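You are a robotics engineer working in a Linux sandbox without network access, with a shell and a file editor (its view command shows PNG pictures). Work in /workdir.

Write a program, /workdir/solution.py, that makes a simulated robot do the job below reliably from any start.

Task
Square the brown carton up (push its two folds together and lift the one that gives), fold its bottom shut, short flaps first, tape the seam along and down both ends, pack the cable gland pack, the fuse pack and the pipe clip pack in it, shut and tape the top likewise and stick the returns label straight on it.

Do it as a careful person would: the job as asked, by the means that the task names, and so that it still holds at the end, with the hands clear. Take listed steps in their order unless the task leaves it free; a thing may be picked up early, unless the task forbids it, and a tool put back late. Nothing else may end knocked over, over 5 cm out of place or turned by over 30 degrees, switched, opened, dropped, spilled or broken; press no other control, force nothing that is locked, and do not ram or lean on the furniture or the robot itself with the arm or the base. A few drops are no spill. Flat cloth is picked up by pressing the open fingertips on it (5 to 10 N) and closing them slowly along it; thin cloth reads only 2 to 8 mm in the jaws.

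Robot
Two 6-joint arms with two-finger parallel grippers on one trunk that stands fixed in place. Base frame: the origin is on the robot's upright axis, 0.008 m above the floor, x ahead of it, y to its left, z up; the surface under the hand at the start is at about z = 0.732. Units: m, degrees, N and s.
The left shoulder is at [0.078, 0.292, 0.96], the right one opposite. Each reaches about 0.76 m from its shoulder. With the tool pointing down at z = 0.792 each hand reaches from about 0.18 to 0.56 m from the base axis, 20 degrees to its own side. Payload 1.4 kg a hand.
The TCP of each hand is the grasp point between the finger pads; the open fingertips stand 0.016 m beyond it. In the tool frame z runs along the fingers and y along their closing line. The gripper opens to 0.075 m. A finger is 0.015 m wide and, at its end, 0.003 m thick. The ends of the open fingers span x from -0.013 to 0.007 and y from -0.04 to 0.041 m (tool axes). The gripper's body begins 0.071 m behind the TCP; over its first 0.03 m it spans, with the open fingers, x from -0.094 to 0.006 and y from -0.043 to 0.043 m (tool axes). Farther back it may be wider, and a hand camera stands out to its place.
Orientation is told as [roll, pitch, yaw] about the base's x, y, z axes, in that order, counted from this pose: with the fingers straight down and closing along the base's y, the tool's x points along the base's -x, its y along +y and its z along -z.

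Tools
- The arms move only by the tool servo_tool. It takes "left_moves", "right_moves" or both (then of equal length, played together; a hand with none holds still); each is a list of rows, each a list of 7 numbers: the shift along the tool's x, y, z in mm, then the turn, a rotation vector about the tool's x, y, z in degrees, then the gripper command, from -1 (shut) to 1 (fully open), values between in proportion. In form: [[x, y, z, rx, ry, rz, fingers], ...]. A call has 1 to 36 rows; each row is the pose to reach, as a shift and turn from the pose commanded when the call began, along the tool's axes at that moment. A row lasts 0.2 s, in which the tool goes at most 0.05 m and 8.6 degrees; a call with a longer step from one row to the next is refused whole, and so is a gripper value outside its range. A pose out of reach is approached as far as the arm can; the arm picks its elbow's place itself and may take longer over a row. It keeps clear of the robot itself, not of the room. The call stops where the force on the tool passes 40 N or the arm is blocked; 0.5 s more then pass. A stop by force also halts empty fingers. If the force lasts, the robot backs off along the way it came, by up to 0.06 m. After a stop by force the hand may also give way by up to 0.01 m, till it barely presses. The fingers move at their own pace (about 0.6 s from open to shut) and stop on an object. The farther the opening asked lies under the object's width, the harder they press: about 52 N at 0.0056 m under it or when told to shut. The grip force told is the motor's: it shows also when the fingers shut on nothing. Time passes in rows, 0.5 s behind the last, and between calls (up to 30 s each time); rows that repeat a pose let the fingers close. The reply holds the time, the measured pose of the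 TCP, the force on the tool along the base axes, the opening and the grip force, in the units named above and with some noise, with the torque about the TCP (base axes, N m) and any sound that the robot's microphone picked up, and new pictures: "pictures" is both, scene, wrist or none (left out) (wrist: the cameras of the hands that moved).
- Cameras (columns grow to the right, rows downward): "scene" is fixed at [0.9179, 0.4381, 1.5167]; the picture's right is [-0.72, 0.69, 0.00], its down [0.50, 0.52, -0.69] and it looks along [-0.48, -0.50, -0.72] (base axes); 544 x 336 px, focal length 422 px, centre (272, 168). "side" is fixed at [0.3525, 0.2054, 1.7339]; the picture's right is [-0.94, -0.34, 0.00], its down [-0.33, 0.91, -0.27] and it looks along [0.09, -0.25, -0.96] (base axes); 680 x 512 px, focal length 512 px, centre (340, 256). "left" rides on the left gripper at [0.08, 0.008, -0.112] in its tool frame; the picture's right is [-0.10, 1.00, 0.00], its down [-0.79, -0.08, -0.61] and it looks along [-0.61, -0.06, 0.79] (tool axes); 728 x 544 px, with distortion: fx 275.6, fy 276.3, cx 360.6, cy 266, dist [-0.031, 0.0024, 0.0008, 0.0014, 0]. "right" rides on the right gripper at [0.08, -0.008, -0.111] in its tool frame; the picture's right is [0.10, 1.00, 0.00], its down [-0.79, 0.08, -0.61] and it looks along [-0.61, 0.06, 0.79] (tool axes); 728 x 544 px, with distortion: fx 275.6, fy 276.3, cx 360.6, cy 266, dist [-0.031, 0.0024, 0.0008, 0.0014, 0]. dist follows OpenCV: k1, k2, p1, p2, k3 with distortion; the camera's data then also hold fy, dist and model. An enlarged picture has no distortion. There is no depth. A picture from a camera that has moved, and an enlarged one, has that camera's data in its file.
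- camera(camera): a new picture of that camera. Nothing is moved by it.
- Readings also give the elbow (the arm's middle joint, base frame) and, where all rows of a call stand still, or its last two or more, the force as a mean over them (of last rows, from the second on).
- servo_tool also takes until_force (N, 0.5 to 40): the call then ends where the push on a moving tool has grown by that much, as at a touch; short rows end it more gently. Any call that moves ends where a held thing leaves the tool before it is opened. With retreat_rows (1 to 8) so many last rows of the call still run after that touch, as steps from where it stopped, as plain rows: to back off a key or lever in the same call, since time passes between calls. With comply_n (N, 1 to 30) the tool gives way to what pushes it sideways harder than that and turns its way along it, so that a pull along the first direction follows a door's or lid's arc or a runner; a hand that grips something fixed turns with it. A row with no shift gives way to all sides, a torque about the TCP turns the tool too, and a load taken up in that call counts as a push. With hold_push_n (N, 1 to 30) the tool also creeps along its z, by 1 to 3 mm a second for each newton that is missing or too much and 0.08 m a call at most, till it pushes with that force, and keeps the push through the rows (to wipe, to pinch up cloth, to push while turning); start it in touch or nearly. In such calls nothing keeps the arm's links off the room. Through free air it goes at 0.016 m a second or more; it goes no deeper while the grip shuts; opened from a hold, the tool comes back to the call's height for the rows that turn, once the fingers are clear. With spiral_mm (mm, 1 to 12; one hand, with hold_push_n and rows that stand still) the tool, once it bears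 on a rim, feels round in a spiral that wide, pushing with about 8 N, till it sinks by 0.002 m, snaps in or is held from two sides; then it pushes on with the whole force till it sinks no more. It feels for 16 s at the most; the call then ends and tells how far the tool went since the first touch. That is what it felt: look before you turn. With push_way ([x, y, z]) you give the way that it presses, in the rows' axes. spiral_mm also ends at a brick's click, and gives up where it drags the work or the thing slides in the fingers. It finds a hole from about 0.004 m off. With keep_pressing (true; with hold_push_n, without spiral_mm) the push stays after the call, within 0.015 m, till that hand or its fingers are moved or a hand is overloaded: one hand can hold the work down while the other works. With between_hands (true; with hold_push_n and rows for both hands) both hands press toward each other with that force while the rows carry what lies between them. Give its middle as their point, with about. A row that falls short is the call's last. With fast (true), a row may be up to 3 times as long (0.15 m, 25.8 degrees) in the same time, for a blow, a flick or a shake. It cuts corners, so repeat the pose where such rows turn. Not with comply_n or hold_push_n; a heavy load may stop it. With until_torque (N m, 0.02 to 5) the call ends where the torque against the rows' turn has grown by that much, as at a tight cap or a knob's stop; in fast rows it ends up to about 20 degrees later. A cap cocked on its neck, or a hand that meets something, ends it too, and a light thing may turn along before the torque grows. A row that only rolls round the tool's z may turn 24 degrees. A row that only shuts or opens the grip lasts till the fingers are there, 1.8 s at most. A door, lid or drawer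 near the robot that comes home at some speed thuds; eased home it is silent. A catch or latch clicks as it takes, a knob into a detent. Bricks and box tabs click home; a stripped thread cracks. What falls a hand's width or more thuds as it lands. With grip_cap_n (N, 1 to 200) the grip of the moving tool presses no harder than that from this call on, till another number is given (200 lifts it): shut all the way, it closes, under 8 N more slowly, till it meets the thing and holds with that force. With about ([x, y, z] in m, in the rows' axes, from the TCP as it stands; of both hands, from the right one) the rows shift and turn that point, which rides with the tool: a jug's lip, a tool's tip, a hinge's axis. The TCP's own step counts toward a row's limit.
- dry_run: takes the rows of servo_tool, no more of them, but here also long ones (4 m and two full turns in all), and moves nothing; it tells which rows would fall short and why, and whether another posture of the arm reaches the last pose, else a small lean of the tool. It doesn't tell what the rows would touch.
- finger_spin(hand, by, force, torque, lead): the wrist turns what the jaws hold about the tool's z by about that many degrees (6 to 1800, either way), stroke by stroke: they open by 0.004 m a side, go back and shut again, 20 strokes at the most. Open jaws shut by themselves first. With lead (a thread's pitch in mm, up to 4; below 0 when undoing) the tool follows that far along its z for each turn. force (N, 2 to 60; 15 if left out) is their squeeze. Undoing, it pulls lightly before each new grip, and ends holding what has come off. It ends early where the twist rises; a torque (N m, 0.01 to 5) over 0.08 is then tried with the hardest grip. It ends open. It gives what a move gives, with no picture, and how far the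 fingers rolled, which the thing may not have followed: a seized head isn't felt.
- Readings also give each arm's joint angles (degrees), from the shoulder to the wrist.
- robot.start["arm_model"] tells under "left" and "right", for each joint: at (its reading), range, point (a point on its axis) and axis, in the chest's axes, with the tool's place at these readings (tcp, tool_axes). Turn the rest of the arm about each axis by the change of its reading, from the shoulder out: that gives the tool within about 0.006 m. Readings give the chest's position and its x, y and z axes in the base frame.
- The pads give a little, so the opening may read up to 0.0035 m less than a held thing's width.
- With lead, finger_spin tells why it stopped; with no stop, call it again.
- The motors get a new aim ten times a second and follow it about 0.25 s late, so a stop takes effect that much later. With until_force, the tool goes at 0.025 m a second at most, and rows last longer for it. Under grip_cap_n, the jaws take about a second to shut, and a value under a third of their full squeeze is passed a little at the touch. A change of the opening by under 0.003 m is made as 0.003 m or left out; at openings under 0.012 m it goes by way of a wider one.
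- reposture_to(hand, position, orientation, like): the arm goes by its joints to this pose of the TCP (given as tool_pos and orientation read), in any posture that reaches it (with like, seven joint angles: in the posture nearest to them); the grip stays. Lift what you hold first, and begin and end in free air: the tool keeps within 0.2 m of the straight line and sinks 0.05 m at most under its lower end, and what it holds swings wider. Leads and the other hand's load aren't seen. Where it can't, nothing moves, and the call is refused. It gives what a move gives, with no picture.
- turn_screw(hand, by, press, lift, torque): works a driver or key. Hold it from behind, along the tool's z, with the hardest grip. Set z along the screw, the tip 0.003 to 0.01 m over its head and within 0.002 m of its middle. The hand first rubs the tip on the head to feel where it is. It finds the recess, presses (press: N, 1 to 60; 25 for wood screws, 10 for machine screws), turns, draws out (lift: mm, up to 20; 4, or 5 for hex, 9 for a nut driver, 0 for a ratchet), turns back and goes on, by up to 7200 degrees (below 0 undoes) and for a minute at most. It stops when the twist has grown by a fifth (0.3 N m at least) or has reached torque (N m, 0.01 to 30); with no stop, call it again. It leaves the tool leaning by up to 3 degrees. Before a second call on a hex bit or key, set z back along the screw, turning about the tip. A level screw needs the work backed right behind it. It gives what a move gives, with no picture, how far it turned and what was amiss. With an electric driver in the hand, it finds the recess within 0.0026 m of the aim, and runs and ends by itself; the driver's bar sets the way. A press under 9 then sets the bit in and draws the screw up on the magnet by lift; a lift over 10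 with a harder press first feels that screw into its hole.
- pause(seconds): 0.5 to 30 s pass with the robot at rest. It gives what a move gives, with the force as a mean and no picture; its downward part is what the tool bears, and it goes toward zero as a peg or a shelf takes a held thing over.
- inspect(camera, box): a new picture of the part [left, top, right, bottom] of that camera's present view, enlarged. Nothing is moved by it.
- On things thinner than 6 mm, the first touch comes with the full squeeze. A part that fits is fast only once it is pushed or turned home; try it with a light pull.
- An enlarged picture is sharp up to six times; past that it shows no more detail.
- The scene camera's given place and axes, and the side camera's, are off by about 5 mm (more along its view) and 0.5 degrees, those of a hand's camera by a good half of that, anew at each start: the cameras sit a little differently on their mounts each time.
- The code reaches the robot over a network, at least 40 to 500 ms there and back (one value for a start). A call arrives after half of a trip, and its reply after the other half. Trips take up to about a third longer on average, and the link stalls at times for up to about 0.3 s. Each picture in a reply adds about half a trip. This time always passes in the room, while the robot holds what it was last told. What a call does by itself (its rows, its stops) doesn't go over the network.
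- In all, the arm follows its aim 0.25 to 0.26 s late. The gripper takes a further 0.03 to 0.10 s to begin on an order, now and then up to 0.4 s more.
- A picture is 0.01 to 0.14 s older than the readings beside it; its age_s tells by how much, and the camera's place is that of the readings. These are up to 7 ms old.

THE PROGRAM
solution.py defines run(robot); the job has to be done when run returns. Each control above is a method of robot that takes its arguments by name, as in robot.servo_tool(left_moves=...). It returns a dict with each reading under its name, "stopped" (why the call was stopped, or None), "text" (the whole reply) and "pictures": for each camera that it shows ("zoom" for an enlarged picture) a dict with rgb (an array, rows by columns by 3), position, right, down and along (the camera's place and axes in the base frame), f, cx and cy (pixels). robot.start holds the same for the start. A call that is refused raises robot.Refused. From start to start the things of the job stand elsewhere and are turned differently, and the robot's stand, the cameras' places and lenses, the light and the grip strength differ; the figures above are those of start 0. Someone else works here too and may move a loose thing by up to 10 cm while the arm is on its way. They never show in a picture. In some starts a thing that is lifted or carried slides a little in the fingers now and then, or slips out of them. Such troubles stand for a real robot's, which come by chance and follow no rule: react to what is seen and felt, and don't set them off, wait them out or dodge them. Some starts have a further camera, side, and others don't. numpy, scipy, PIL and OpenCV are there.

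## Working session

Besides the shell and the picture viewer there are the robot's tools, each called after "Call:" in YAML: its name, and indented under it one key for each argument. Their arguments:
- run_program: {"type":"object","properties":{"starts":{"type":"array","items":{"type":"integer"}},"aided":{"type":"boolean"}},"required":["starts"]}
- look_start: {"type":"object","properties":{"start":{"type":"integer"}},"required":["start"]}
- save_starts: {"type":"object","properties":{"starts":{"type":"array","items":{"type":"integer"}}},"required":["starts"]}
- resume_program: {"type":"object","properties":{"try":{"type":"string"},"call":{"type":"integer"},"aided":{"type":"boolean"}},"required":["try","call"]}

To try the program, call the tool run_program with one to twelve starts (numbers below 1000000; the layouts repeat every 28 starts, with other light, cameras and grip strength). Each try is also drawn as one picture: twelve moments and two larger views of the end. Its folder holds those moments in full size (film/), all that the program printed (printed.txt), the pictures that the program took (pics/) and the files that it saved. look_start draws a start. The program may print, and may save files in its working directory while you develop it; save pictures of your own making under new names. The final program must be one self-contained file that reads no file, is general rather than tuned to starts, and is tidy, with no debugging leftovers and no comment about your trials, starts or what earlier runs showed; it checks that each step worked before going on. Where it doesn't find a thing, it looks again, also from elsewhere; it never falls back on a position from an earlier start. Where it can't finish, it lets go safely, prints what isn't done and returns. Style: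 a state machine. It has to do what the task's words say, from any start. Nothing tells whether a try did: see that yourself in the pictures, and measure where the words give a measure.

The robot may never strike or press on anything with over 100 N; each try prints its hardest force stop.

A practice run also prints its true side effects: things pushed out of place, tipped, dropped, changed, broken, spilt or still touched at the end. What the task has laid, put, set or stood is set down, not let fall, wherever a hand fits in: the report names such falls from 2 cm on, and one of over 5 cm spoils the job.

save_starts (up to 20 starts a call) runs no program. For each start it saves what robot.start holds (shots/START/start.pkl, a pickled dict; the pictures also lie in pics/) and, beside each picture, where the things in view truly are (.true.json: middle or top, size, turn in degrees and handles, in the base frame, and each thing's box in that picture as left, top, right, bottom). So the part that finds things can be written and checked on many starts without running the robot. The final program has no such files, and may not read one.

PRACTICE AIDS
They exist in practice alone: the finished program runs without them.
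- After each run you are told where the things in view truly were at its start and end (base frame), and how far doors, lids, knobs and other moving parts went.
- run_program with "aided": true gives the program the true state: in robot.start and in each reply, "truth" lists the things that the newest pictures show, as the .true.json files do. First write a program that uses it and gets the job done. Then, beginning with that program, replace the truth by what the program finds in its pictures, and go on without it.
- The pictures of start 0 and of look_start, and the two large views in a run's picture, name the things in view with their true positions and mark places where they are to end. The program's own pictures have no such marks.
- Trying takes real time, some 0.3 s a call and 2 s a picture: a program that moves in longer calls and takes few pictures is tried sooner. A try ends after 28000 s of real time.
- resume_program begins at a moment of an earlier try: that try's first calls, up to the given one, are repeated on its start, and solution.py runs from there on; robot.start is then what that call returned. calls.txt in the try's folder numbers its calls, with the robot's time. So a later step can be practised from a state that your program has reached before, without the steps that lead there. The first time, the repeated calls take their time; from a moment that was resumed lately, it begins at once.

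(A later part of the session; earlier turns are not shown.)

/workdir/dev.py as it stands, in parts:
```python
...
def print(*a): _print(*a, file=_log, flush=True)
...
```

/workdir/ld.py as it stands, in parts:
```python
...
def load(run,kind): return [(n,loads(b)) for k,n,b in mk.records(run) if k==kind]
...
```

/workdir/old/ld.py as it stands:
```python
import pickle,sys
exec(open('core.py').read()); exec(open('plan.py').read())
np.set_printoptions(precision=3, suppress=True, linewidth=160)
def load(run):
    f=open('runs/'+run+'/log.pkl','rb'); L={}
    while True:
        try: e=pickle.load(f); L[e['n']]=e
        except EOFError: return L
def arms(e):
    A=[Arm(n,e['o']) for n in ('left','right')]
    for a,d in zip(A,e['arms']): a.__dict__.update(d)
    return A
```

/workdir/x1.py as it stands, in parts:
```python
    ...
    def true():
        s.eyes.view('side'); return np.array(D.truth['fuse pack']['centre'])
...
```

```bash
cd /workdir && cat room.py
```

```text
# ---------------------------------------------------------------- the things on the table

def disc(radius, middle):
    return np.array([(radius * cos(a), radius * sin(a), 0) for a in range(0, 360, 18)]) + middle


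class Thing:
    """Something that stands on the table: the pieces of it that show a colour, the box that encloses it,
    and the stretch of table and the turns in which it is looked for."""

    def __init__(self, name, colour, pieces, size, middle, region, yaws, load=None):
        self.name, self.colour, self.pieces, self.region, self.yaws = name, colour, pieces, region, yaws
        self.size, self.middle, self.load = np.array(size), np.array([*middle, size[2] / 2]), load
        self.T = self.held = self.holder = None
        self.fallen = False

    def burden(self, arm, held):
        """Tells an arm that it holds the thing, with the tool at this pose in the thing's frame."""
        H, load, self.holder = inv(held), self.load, arm.name
        arm.carry(load.weight, app(H, load.middle), app(H, load.contact), np.column_stack([app(H, load.balls[:, :3]), load.balls[:, 3]]))
        return arm

    def find_hold(self, view, tool, held):
        """Between the jaws the thing can have slid. Returns the tool's pose in its frame, or None if it is not made out.
        Nothing can be told while its main piece is hidden by the hand or right under the lens."""
        def shape(x):
            return [app(tool @ inv(held @ pose(x[:3], rot(Z, x[3]))), piece) for piece in self.pieces]

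        if self.fallen or (app(inv(held), self.pieces[0].mean(0))[::2] < [-0.05, -0.025]).any():
            return held
        x, share = max((fit([view], shape, self.colour, (along, 0, out, 0), (0.02, 0.004, 0.02, 3), (0.016, 0.008, 0.004, 0.003))
                        for along, out in ((0, 0), (0.02, 0), (-0.02, 0), (0, -0.02))), key=lambda found: found[1])
        return held @ pose(x[:3] * [1, 0, 1]) if share > 0.5 else None

    def block(self, T=None):
        return Block(self.T if T is None else T, self.size, self.middle)

    def refine(self, views, z, guess, play=0.003):
        """Fits the thing to the views, with some play in its height. That counts in full only if more than one piece is seen."""
        x, share = fit(views, lambda x: [app(place(x, x[3]), piece) for piece in self.pieces], self.colour, [*guess, z], (0.02, 0.02, 10, play))
        T = place(x, x[3])
        seen = sorted(sum(len(view.edges([app(T, piece)], self.colour, 0.004)[0]) for view in views) for piece in self.pieces)
        return share * min(1, seen[-2:][0] / 15), T

    def candidates(self, views, z, region):
        corners = np.concatenate(self.pieces)
        extent = np.sqrt(np.ptp(corners[:, 0]) * np.ptp(corners[:, 1]))
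        step = 0.02 if extent > 0.2 else 0.008
        spots = patches(views, self.colour, *region, z + min(0.08, 0.9 * corners[:, 2].max()), extent)
        radius = 5 * step + np.linalg.norm(self.middle[:2]) * 1.5
        return sorted((search(views, self.pieces, self.colour, np.array([*spot[:2], z]), radius, step, self.yaws)
                       for spot in spots), key=lambda found: -found[0])

    def find(self, views, z, enough=0.55):
        """Looks for the thing where it was last, then anywhere. Returns whether it was found."""
        if self.fallen:
            return (len(views) > 2 and self.find_fallen(views, z, self.postures())
                    or len(views) > 4 and self.find_fallen(views, z, self.propped()))
        tries = []
        if self.T is not None:
            tries.append(self.refine(views, z, spot_of(self.T)))
        if not tries or tries[0][0] < 0.8:
            tries += [self.refine(views, z, x) for _, x in self.candidates(views, z, self.region)[:1]]
        share, T = max(tries, key=lambda found: found[0], default=(0, None))
        if share > enough:
            self.T = pose((*T[:2, 3], z), T[:3, :3])
        return share > enough

    def postures(self):
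        """The ways in which the thing can rest on the table."""
        return [pose(-(self.pieces[0] @ R[2]).min() * Z, R) for R in (rot(X, 0), rot(X, 90), rot(Y, 90))]

    def propped(self):
        """The rarer ways in which it can lean on something."""
        return []

    def agreement(self, views, T):
        """How well whatever else shows of the thing suits a pose. Unless it lies as it did, it is found by its last piece alone."""
        return 1

    def find_fallen(self, views, z, postures):
        found = []
        for posture in postures:
            part, pieces = copy(self), self.pieces if posture[2, 2] > 0.5 else self.pieces[-1:]
            posture = shifted(posture, app(posture, pieces[0].mean(0)) * [-1, -1, 0])
            part.pieces, part.yaws = [app(posture, piece) for piece in pieces], range(0, 180 * len(pieces), 10)
            for (_, x), turn in product(part.candidates(views, z, WHOLE_TABLE), (0, 180)):
                share, T = part.refine(views, z, x + turn * Z, 0.005)
                T = place(spot_of(T), z) @ posture
                found.append((share * self.agreement(views, T) * (0.7 + 0.3 * len(pieces)), T))
        score, T = max(found, key=lambda one: one[0], default=(0, None))
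        if score > 0.4:
            self.T = T
        return score > 0.4


def ajar(corner):
    """The pieces of the carton as it opens, in the frame of the flat one."""
    return carton_pieces(pose((0.075 * (cos(corner) - 1), 0, BOARD + 0.075 * sin(corner)), rot(X, 90)), corner=corner)


class Blank(Thing):
    """The carton before it is squared. An attempt at that may leave it ajar."""
    corner = FLAT

    def gauge(self, views):
        def shape(x):
            return [app(place(x, self.T[2, 3]), piece) for piece in ajar(x[3])]

        x, share = max((fit(views, shape, self.colour, [*spot_of(self.T), corner], (0.02, 0.02, 10, 15), (0.03, 0.015, 0.006, 0.004))
                        for corner in (FLAT, 25, 50, 80)), key=lambda found: found[1])
        if share > 0.55:
            self.T, self.corner = place(x, self.T[2, 3]), FLAT if x[3] < 8 else x[3]
            self.pieces, self.size[2] = ajar(self.corner), 2 * BOARD + WIDTH * sin(self.corner)
            self.middle[2] = self.size[2] / 2


def on_edge(turn, height=0.061):
    return pose(height * Z, rot(X, -90) @ rot(Z, turn))


class Gun(Thing):
    """The tape gun also rests on its hub, or on edge in three ways. Its roll and hub tell these apart."""

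    def postures(self):
        return [pose(), pose(0.047 * Z, rot(X, 180)), on_edge(-22), on_edge(51, 0.059), on_edge(187, 0.053)]

    def propped(self):
        return [on_edge(turn) for turn in range(-15, 45, 4)]

    def agreement(self, views, T):
        hits = []
        for view in views:
            facing = unit(app(inv(T), view.T[:3, 3]))[2]
            brown, seen = view.read('brown', app(T, ROLL[None, (facing > -0.25) | (ROLL[:, 1] > 0.025)]))
            blue, shows = view.read('blue', app(T, (HUB[None] + HUB.mean(0)) / 2))
            hits += [*brown[seen], *np.abs(blue - (facing < 0))[shows & (abs(facing) > 0.25)]]
        return sum(hits) / (len(hits) + 1)


LEFT_PART, MIDDLE_PART = ((0.05, -0.3), (0.9, 0.7)), ((0.2, -0.45), (0.72, 0.25))
RIGHT_PART, BACK_PART = ((-0.05, -0.85), (0.85, -0.1)), ((0.4, -0.6), (1.0, 0.45))
WHOLE_TABLE = (0, -0.85), (0.9, 0.7)
TABLE, LABEL_HEIGHT = 1.38, 0.0755
HUB, HANDLE = disc(0.0365, (-0.001, 0.009, 0.054)), cuboid((0.126, 0.02, 0.029), (-0.125, -0.02, 0.03))
ROLL = disc(0.046, (0, 0.009, 0.029))
SLANT = pose(R=rot(X, -29.5))
TAPE_STRIPS = [(out, np.linspace(0.114 * out - 0.041 * Z, 0.114 * out - 0.017 * Z, 6)) for out in (X, -X)]
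TAPE_STRIPS.append((-Z, np.linspace((-0.09, 0, -0.054), (0.09, 0, -0.054), 12)))
ROLLER = np.array([0.105, -0.0555, 0.029])

# What matters in carrying a thing: its weight and middle, its working point, balls that enclose it, its width
# between the jaws, how wide they open and how hard they grip for it, and how far it may lie off in them.
Load = namedtuple('Load', 'weight middle contact balls width gap force slack')
GUN = Load(4.3, [0, -0.01, 0.029], ROLLER,
           np.array([(0.03 * cos(a), 0.009 + 0.03 * sin(a), 0.029, 0.031) for a in range(0, 360, 60)]
                    + [(0.07, -0.04, 0.029, 0.028), (0.092, -0.05, 0.015, 0.016), (0.092, -0.05, 0.043, 0.016)]
                    + [(x, -0.02, 0.029, 0.018) for x in (-0.08, -0.11, -0.14, -0.17)]), 0.022, 0.05, 200, 0.009)


def pack_load(size):
    radius = size[2] / 2
    balls = [(x, y, radius, radius) for x in np.linspace(-1, 1, 4) * (size[0] / 2 - 0.7 * radius)
             for y in np.array([-1, 1]) * (size[1] / 2 - 0.7 * radius)]
    return Load(1.0, radius * Z, radius * Z, np.array(balls), size[1], OPEN, 25, 0.012)


class Room:
    """The table and what stands on it."""

    def __init__(self):
        self.z, self.edge = 0.74, None
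        self.flat = Blank('carton', 'brown', ajar(FLAT), (0.37, 0.25, 0.013), (0, 0), MIDDLE_PART, range(-180, 0, 10))
        self.gun = Gun('tape gun', 'blue', [HUB, HANDLE], (0.307, 0.125, 0.058), (-0.038, -0.003),
                       RIGHT_PART, range(-90, 91, 9), GUN)
        self.label = Thing('returns label', 'white', [cuboid((0.076, 0.114, 0.0002), (0, 0, LABEL_HEIGHT))],
                           (0.12, 0.118, 0.075), (0, 0.026), LEFT_PART, range(-180, 0, 10))
        self.leaflet = Thing('leaflet', 'white', [app(SLANT, cuboid((0.42, 0.002, 0.303), (0, 0, 0.1515)))],
                             (0.42, 0.193, 0.265), (0, 0.0965), BACK_PART, range(-160, -39, 5))
        self.packs = [Thing(name, colour, [cuboid(size, (0, 0, size[2] / 2))], size, (0, 0), LEFT_PART, range(0, 180, 12), pack_load(size))
                      for name, colour, size in (('cable gland pack', 'yellow', (0.1, 0.054, 0.04)),
                                                 ('pipe clip pack', 'red', (0.095, 0.05, 0.038)),
                                                 ('fuse pack', 'green', (0.078, 0.054, 0.02)))]

    def around(self, *without):
        """What the arms have to keep clear of, apart from the carton."""
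        blocks = [Block(pose((0.5, 0, self.z - 0.1)), (2, 3, 0.2)),
                  Block(self.leaflet.T @ SLANT, (0.42, 0.1, 0.31), (0, 0.05, 0.155))]
        if self.label not in without:
            blocks.append(Block(self.label.T, (0.076, 0.114, 0.002), (0, 0, LABEL_HEIGHT)))
        loose = [thing for thing in [self.gun] + self.packs if thing not in without and thing.T is not None and thing.held is None]
        return blocks + [thing.block() for thing in [self.label] + loose]

    def find_edge(self, views):
        """Finds the table's front edge and its left end, as a frame midway on that edge whose x points onto the table."""
        spots = grid((0, -0.7), (1.4, 1.0), 0.005, self.z)
        light, seen = np.moveaxis([view.read('light', spots) for view in views], 1, 0)
        light = np.ma.median(np.ma.masked_array(light, seen == 0), 0).filled(np.nan).astype(np.float32)
        for thing in (self.flat, self.leaflet):
            light[thing.block().distance(spots) < 0.01] = np.nan

        def darkening(T, low, high):
            lines = grid(low, high, 0.005, 0)
            outer, inner = (sample(light, (app(T, lines + d * X) - spots[0, 0]) / 0.005, np.nan) for d in (-0.01, 0.01))
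            score = np.nansum(np.clip(outer - inner, -0.04, 0.04), 0)
            return score.max(), T @ pose(lines[0, score.argmax(), 0] * X)

        front = max((darkening(pose(self.flat.T[:3, 3], rot(Z, heading(self.leaflet.T[:, 1]) + turn)), (-0.3, -0.4), (-0.09, 0.6))
                     for turn in range(-22, 23)), key=lambda found: found[0])[1]
        corner = darkening(front @ pose(R=rot(Z, -90)), (-0.8, 0.05), (-0.62, 0.65))[1]
        self.edge = corner @ pose(TABLE / 2 * X, rot(Z, 90))

    def inset(self, points):
        """How far points are from the table's front edge and ends."""
        x, y, _ = np.moveaxis(app(inv(self.edge), points), -1, 0)
        return np.minimum(x, TABLE / 2 - np.abs(y))


class Carton:
    """The opened carton: its frame, the angle at its corners and the angles of its upper and lower flaps. From
    being lifted until it is seen again, there are other poses in which it may have come to rest. Likewise its
    flaps may have sprung up after a setback."""

    def __init__(self, B, corner=90.0, upper=OPENED, lower=OPENED):
        self.B, self.corner, self.upper, self.lower = B, corner, upper, lower
        self.others, self.sprung = [], False

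    def pieces(self):
        return carton_pieces(self.B, self.upper, self.lower, self.corner)

    def ends(self):
        """How far down and up it extends in its own frame."""
        return [sign * (0.0525 + 0.074 * max(0, cos(min(angles)))) for sign, angles in ((-1, self.lower), (1, self.upper))]

    def with_flaps(self, angles):
        """The angles of the upper flaps, with some of them changed."""
        return [angles.get(side, angle) for side, angle in enumerate(self.upper)]

    def upper_end(self):
        return 'top' if self.lower == SHUT else 'bottom'

    def squeeze(self):
        """The force with which it is held between two hands: less while it is an open tube."""
        return 10 if self.lower == SHUT else 7

    def at(self, B):
        return Carton(B, self.corner, self.upper, self.lower)

    def postures(self, T):
        """The four ways in which it can rest at a place of the table with its seam level."""
        corners = cuboid((0, 0.158, np.ptp(self.ends())))
        return [T @ pose(-(corners @ R[2]).min() * Z, R) @ pose(-np.mean(self.ends()) * Z) for R in (rot(X, 90 * k) for k in range(4))]

    def lags(self, views, pivot):
        """Whether it is seen to hang far short of its pose, turned about an axle along its seam."""
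        def shape(x):
            return self.at(self.B @ pose(pivot, rot(X, x[2])) @ pose(np.r_[0, x[:2]] - pivot)).pieces()

        fits = [fit(views, shape, 'brown', [0, 0, lag], [0.015, 0.015, 15], (0.024, 0.012, 0.006)) for lag in (0, 25, 50, 75)]
        x, share = max(fits, key=lambda found: found[1] - 5 * np.hypot(*found[0][:2]))
        return x[2] > 35 and share > 0.3

    def agreement(self, views):
        """How well the bottom's tape shows where it should. The outline alone is much the same either way up."""
        contrasts = []
        for view, (out, strip) in product(views, TAPE_STRIPS):
            if self.lower == SHUT and unit(app(inv(self.B), view.T[:3, 3]) - strip.mean(0)) @ out > 0.25:
                orange, seen = view.read('orange', app(self.B, [strip + y * Y for y in (-0.048, 0, 0.048)]))
                contrasts += list((orange[1] - orange[::2].max(0))[seen.all(0)])
        return max(0, sum(contrasts)) / (len(contrasts) + 6)

    def blocks(self):
        """One block round the carton and its flaps."""
        foot, top = self.ends()
        top = max(top, 0.115 * self.sprung)
        return [Block(self.B, (0.228 + WIDTH * abs(cos(self.corner)), 0.008 + WIDTH * sin(self.corner), top - foot), (top + foot) / 2 * Z)]

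    def find(self, views, loose):
        """Fits the carton to the views, near where it was or else up to a hand's width from there. Returns the
        share of its outline that agrees, or 0 if that is too small."""
        loose = list(loose)

        def state(x):
            upper = np.array(self.upper, float)
            upper[loose] = x[4:]
            return pose((*x[:2], self.B[2, 3]), rot(Z, x[2]) @ self.B[:3, :3]), upper, self.lower, x[3]

        def refined(x):
            return fit(views, lambda x: carton_pieces(*state(x)), 'brown', [*x, self.corner, *np.array(self.upper)[loose]],
                       [0.02, 0.02, 10, 6] + [12] * len(loose), (0.024, 0.012, 0.006, 0.004))

        x, share = refined([*self.B[:2, 3], 0])
        if share < 0.75:
            pieces = [piece - self.B[:3, 3] for piece in self.pieces()]
            other = refined(search(views, pieces, 'brown', self.B[:3, 3], 0.12, 0.015, range(-35, 36, 7))[1])
            x, share = max((x, share), other, key=lambda found: found[1])
        if share > 0.55:
            self.B, self.upper, _, self.corner = state(x)
        return share * (share > 0.55)


# ---------------------------------------------------------------- calibration

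def nudge(x):
    return pose(x[:3], Rotation.from_rotvec(x[3:], degrees=True).as_matrix())


Shot = namedtuple('Shot', 'camera tool view')


def calibrate(shots, pieces, guess):
    """Finds the errors of the arms and of the camera mounts under which all shots show the flat carton in
    one place. Returns them with that place (x, y, yaw, z), and corrects the shots' views."""
    signs, cameras = {'left': 1, 'right': -1}, sorted({shot.camera for shot in shots})
    spread = np.array([1, 1, 1, 2, 2, 2, 0.004, 0.004, 0.004] * 2 + [0.003, 0.003, 0.004, 0.4, 0.4, 0.4] * len(cameras)
                      + [0.05, 0.05, 10, 0.01])
    x = start = np.r_[np.zeros(len(spread) - 4), guess]
    seats = np.array([inv(shot.tool) @ shot.view.T for shot in shots])
    taken = {name: [shot.camera == name for shot in shots] for name in signs}
    joints = {name: ik(signs[name], np.array([shot.tool for shot in shots])[taken[name]])[0] for name in signs}

    def unpack(x):
        errors = {name: (v[:6], v[6:]) for name, v in zip(signs, x[:18].reshape(2, 9))}
        mounts = {camera: nudge(v) for camera, v in zip(cameras, x[18:-4].reshape(-1, 6))}
        tools = np.tile(pose(), (len(shots), 1, 1))
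        for name, (offset, shift) in errors.items():
            tools[taken[name]] = pose(shift) @ fk(signs[name], joints[name] + offset)[0]
        poses = tools @ seats @ [mounts[shot.camera] for shot in shots]
        return errors, mounts, poses, app(place(x[-4:], x[-1]), pieces)

    def match(view, placed, reaches):
        def shape(v):
            return app(view.T @ nudge(v) @ inv(view.T), placed)

        v, share = fit([view], shape, 'brown', np.zeros(6), [0.02] * 3 + [6] * 3, reaches)
        rays, ends, _ = view.edges(shape(v), 'brown', 0.004)
        good = (np.abs(misses(view.T, np.concatenate(shape(v)), rays, ends)) < 0.002) & (share > 0.6)
        return rays[good], ends[good]

    def off(x):
        poses, placed = unpack(x)[2:]
        return np.concatenate([misses(T, np.concatenate(placed), *seen) for T, seen in zip(poses, found)])

    for reaches in ((0.04, 0.02, 0.008, 0.004), (0.01, 0.004)):
        found = [match(shot.view, unpack(x)[3], reaches) for shot in shots]
        x = least_squares(lambda x: np.r_[np.arcsinh(off(x) / 0.005), (x - start) / spread], x, x_scale=spread, max_nfev=15).x
        for shot, T in zip(shots, unpack(x)[2]):
            shot.view.T = T
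    if np.mean([len(rays) > 0 for rays, _ in found]) < 0.75 or np.percentile(np.abs(off(x)), 90) > 0.004:
        raise Setback('the pictures do not agree on where the carton lies')
    return *unpack(x)[:2], x[-4:]
```

```bash
cd /workdir && python3 - <<'E'
import json,glob,collections
S=collections.defaultdict(lambda: collections.defaultdict(list))
for f in sorted(glob.glob('shots/*/pics/*scene*.true.json')+glob.glob('shots/*/*scene*.true.json')):
    d=json.load(open(f))
    st=f.split('/')[1]
    things=d if isinstance(d,list) else d.get('things',d)
    for t in things:
        if 'pack' in t.get('name',''):
            S[t['name']][tuple(t['size'])].append(st)
for k,v in S.items():
    print(k)
    for s,l in v.items(): print('  ',s,l)
E
ls runs | tail -20; ls runs/179_start468 | head
```

```text
cable gland pack
   (0.1, 0.054, 0.04) ['0', '1', '10', '11', '111', '113', '115', '118', '12', '13', '139', '14', '141', '143', '146', '15', '16', '169', '17', '171', '18', '19', '197', '2', '20', '21', '22', '225', '23', '24', '25', '26', '27', '28', '280', '28001', '28003', '28027', '282', '284', '285', '287', '288', '289', '29', '290', '291', '292', '293', '294', '295', '296', '297', '298', '299', '3', '30', '300', '301', '302', '303', '304', '305', '306', '308', '31', '310', '312', '313', '315', '316', '317', '318', '319', '320', '321', '322', '323', '324', '325', '326', '327', '328', '329', '330', '331', '332', '333', '334', '336', '338', '340', '341', '343', '344', '345', '346', '347', '348', '349', '350', '4', '5', '55', '57', '6', '66', '69', '7', '71', '8', '83', '85', '87', '9', '90']
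fuse pack
   (0.078, 0.054, 0.02) ['0', '1', '10', '11', '111', '113', '115', '118', '12', '13', '139', '14', '141', '143', '146', '15', '16', '169', '17', '171', '18', '19', '197', '2', '20', '21', '22', '225', '23', '24', '25', '26', '27', '28', '280', '28001', '28003', '28027', '282', '284', '285', '287', '288', '289', '29', '290', '291', '292', '293', '294', '295', '296', '297', '298', '299', '3', '30', '300', '301', '302', '303', '304', '305', '306', '308', '31', '310', '312', '313', '315', '316', '317', '318', '319', '320', '321', '322', '323', '324', '325', '326', '327', '328', '329', '330', '331', '332', '333', '334', '336', '338', '340', '341', '343', '344', '345', '346', '347', '348', '349', '350', '4', '5', '55', '57', '6', '66', '69', '7', '71', '8', '83', '85', '87', '9', '90']
pipe clip pack
   (0.095, 0.05, 0.038) ['0', '1', '10', '11', '111', '113', '115', '118', '12', '13', '139', '14', '141', '143', '146', '15', '16', '169', '17', '171', '18', '19', '197', '2', '20', '21', '22', '225', '23', '24', '25', '26', '27', '28', '280', '28001', '28003', '28027', '282', '284', '285', '287', '288', '289', '29', '290', '291', '292', '293', '294', '295', '296', '297', '298', '299', '3', '30', '300', '301', '302', '303', '304', '305', '306', '308', '31', '310', '312', '313', '315', '316', '317', '318', '319', '320', '321', '322', '323', '324', '325', '326', '327', '328', '329', '330', '331', '332', '333', '334', '336', '338', '340', '341', '343', '344', '345', '346', '347', '348', '349', '350', '4', '5', '55', '57', '6', '66', '69', '7', '71', '8', '83', '85', '87', '9', '90']
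174_start456
175_start451
176_start457
176_start458
176_start459
176_start460
176_start461
176_start462
176_start463
176_start464
177_start463
178_start463
179_start465
179_start466
179_start467
179_start468
179_start469
179_start470
179_start471
179_start472
calls.txt
film
film.png
log.pkl
log.txt
pics
printed.txt
solution.py
```

```bash
cd /workdir && cat ld.py; ls runs/179_start468/pics | awk -F_ '$1>=405 && $1<=432' | tr '\n' ' '; grep -n "cable gland" runs/179_start468/log.txt | cut -c1-160 | head -8; ./lg 179_468 520 560 | cut -c1-160
```

```text
import mk,sys,glob
exec(compile(mk.source()+open('dev.py').read(),'solution.py','exec')); print=_print
def load(run,kind): return [(n,loads(b)) for k,n,b in mk.records(run) if k==kind]
def state(run,name,k=0): return [e for n,e in load(run,'state') if e['state']==name][k]
def draw(v,*shapes,w=None):
    im=(v.rgb*(1-0.4*v.hidden[...,None]*[0,1,0])).clip(0,255).astype('u1')[...,::-1].copy()
    for pieces,c in zip(shapes,[(0,255,0),(0,0,255),(255,0,255)]*9):
        for p in v.project(v.outline(pieces,0.006)[0]): cv2.circle(im,(int(p[0]+.5),int(p[1]+.5)),1,c,-1)
    return im
def sheet(ims,cols,w):
    h=w*3//4; o=[]
    for i in ims:
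        k=min(w/i.shape[1],h/i.shape[0]); i=cv2.resize(i,None,fx=k,fy=k,interpolation=cv2.INTER_AREA)[:h,:w]; c=np.zeros((h,w,3),'u1'); c[:i.shape[0],:i.shape[1]]=i; o.append(c)
    o+=[o[0]*0]*(-len(o)%cols); cv2.imwrite('v/m.png',np.vstack([np.hstack(o[i:i+cols]) for i in range(0,len(o),cols)]))
def true_pose(name,T):
    t=T[{'carton':'brown carton','tape gun':'blue tape gun'}.get(name,name)]; R=rot(Z,t['yaw'])
    p=np.array(t['centre'])+R@{'carton':[.075,0,0],'tape gun':[.038,.003,0],'leaflet':[0,-.0965,0]}.get(name,[0,0,0]); p[2]=T['fuse pack']['foot_top_z'][0]
    return pose(p,R)
def exact(T):
    ref={'':(0,0),' left wall':(-.035,0),' back wall':(.15,0),' right wall':(.185,0)}
    for e,s in (('top',1),('bottom',-1)): ref.update({' front %s flap'%e:(0,s*.088),' back %s flap'%e:(.15,s*.088),' left %s flap'%e:(-.035,s*.0845),' right %s flap'%e:(.185,s*.0845)})
    a=np.array([(*v,0) for k,v in ref.items() if 'brown carton'+k in T])-[.075,0,0]; b=np.array([T['brown carton'+k]['centre'] for k in ref if 'brown carton'+k in T])
    r=least_squares(lambda x:(app(place(x,0),a)-b)[:,:2].ravel(),[*b.mean(0)[:2],T['brown carton']['yaw']]); return np.r_[r.x,T['brown carton']['centre'][2]-.002]
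def fits(run,*ns,w=400,cols=4):
    V={n:e['view'] for n,e in [(n,loads(b)) for k,n,b in mk.records(run) if k=='view' and any(m-5<=n<=m for m in ns)]}
    sheet([draw(V[k],e['pieces']) for n,e in load(run,'fit') if n in ns for k in e['views']],cols,w)
def arms_at(run,m): return [loads(b)['arms'] for k,n,b in mk.records(run) if k in('move','view') and n==m][0]
def pics(run,*ns): return [loads(b)['view'].rgb.clip(0,255).astype('u1')[...,::-1] for k,n,b in mk.records(run.replace('_','_start')) if k=='view' and n in ns]
def vw(run,n): return [loads(b) for k,m,b in mk.records(run.replace('_','_start')) if k=='view' and m==n][0]
406_zoom.json 406_zoom.png 407_zoom.json 407_zoom.png 408_left.json 408_left.png 409_right.json 409_right.png 410_zoom.json 410_zoom.png 411_zoom.json 411_zoom.png 412_left.json 412_left.png 413_right.json 413_right.png 415_left.json 415_left.png 425_zoom.json 425_zoom.png 426_zoom.json 426_zoom.png 427_left.json 427_left.png 429_left.json 429_left.png 306:~ 387 cable gland pack True 3 share 0.68 ('205,295', 115) ('220,293,756', 114.0)
316:~ 400 cable gland pack True 3 share 0.67 ('204,294', 116) ('218,292,756', 115.0)
333:~ 420 cable gland pack True 3 share 0.67 ('203,298', 114) ('218,294,756', 114.0)
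341:~ 431 cable gland pack True 3 share 0.70 ('203,300', 113) ('218,295,756', 113.0)
350:~ 443 cable gland pack True 3 share 0.67 ('203,302', 112) ('218,298,756', 112.0)
358:~ 454 cable gland pack True 3 share 0.67 ('202,304', 111) ('217,299,756', 111.0)
367:~ 466 cable gland pack True 3 share 0.67 ('203,306', 111) ('218,302,756', 111.0)
377:~ 479 cable gland pack True 3 share 0.69 ('203,309', 110) ('218,304,756', 110.0)
  520 release l 207,273,762 e 0,-1,3 F -1,-1,-2 g 58
  521 grip l 207,273,762 e 0,-1,3 F -1,-1,-3 g 75
  522 release l 215,307,809 e -1,-0,1 F 1,2,4 g 75
~ 525 cable gland pack True 3 share 0.65 ('200,307', 109) ('214,304,756', 108.0)
!SETBACK 525 the left arm has no room ['take_pack:2569', 'fetch:1953', 'plan_packing:1749', 'rate_holds:1490', '__init__:532']
take_pack: the left arm has no room
  526 come_away l 215,307,809 e -1,-0,1 F 1,2,4 g 75 | r 304,-300,1022 e -4,-0,-0 F 0,-0,-0 g 0
  527 travel l 305,301,1023 e -2,1,1 F -0,0,3 g 0
  528 travel r 304,-300,1022 e -4,-0,-0 F 0,-0,-0 g 0
= 528 take_pack 866s wall 88 bbf=90 rbf=90 @450,-86,788 y-45 t90
~ 532 carton 0.8725761772853186 4 tape 0.35 440,-86,790 y-45.5 c92 0,0,0,0
  533 travel l 226,286,802 e -0,2,-1 F 1,-1,1 g 75
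  535 travel l 218,290,795 e -1,1,-1 F 0,0,-0 g 75
  536 fetch l 197,307,758 e 1,-1,3 F -2,4,-6 g 75
  537 settle l 197,307,757 e 1,-1,3 F -3,6,-8 g 75
  538 grip l 194,315,759 e -2,7,4 F -3,3,-7 g 60
  539 release l 194,315,763 e -2,7,5 F -2,1,-4 g 57
  540 grip l 194,313,760 e -2,4,3 F -1,1,-3 g 75
  541 release l 223,286,806 e -0,0,-0 F 0,-1,1 g 75
~ 544 cable gland pack True 3 share 0.71 ('196,316', 107) ('211,311,756', 107.0)
  545 travel l 222,293,801 e -0,1,-2 F -0,1,-1 g 75
  547 travel l 213,299,794 e -2,1,-3 F -0,1,-1 g 75
  548 settle l 217,296,797 e 2,-1,1 F 0,-0,0 g 75
  549 settle l 216,297,796 e 1,-0,-0 F -0,0,-0 g 75
  550 fetch l 194,316,757 e 1,-1,2 F -2,4,-5 g 74
  551 settle l 194,316,757 e 1,-1,2 F -3,5,-7 g 74
  552 grip l 191,323,761 e -2,7,5 F -2,2,-5 g 59
  553 fetch l 192,322,779 e -3,5,2 F -1,0,-1 g 54
~ 554 hold ('7,0,-8', '0,0,0', '189,319,769') ('207,315,767', 15)
  556 travel l 220,559,780 e 0,-1,-2 F -0,0,-0 g 54
~ 557 hold ('0,-0,-0', '0,0,0', '220,559,780') ('235,551,781', 4)
  558 put l 220,558,767 e 0,-2,-2 F -1,0,-0 g 54
  559 settle l 221,558,769 e 1,-2,-0 F -2,0,2 g 54
  560 settle l 220,562,770 e -0,2,1 F -1,0,2 g 54
```

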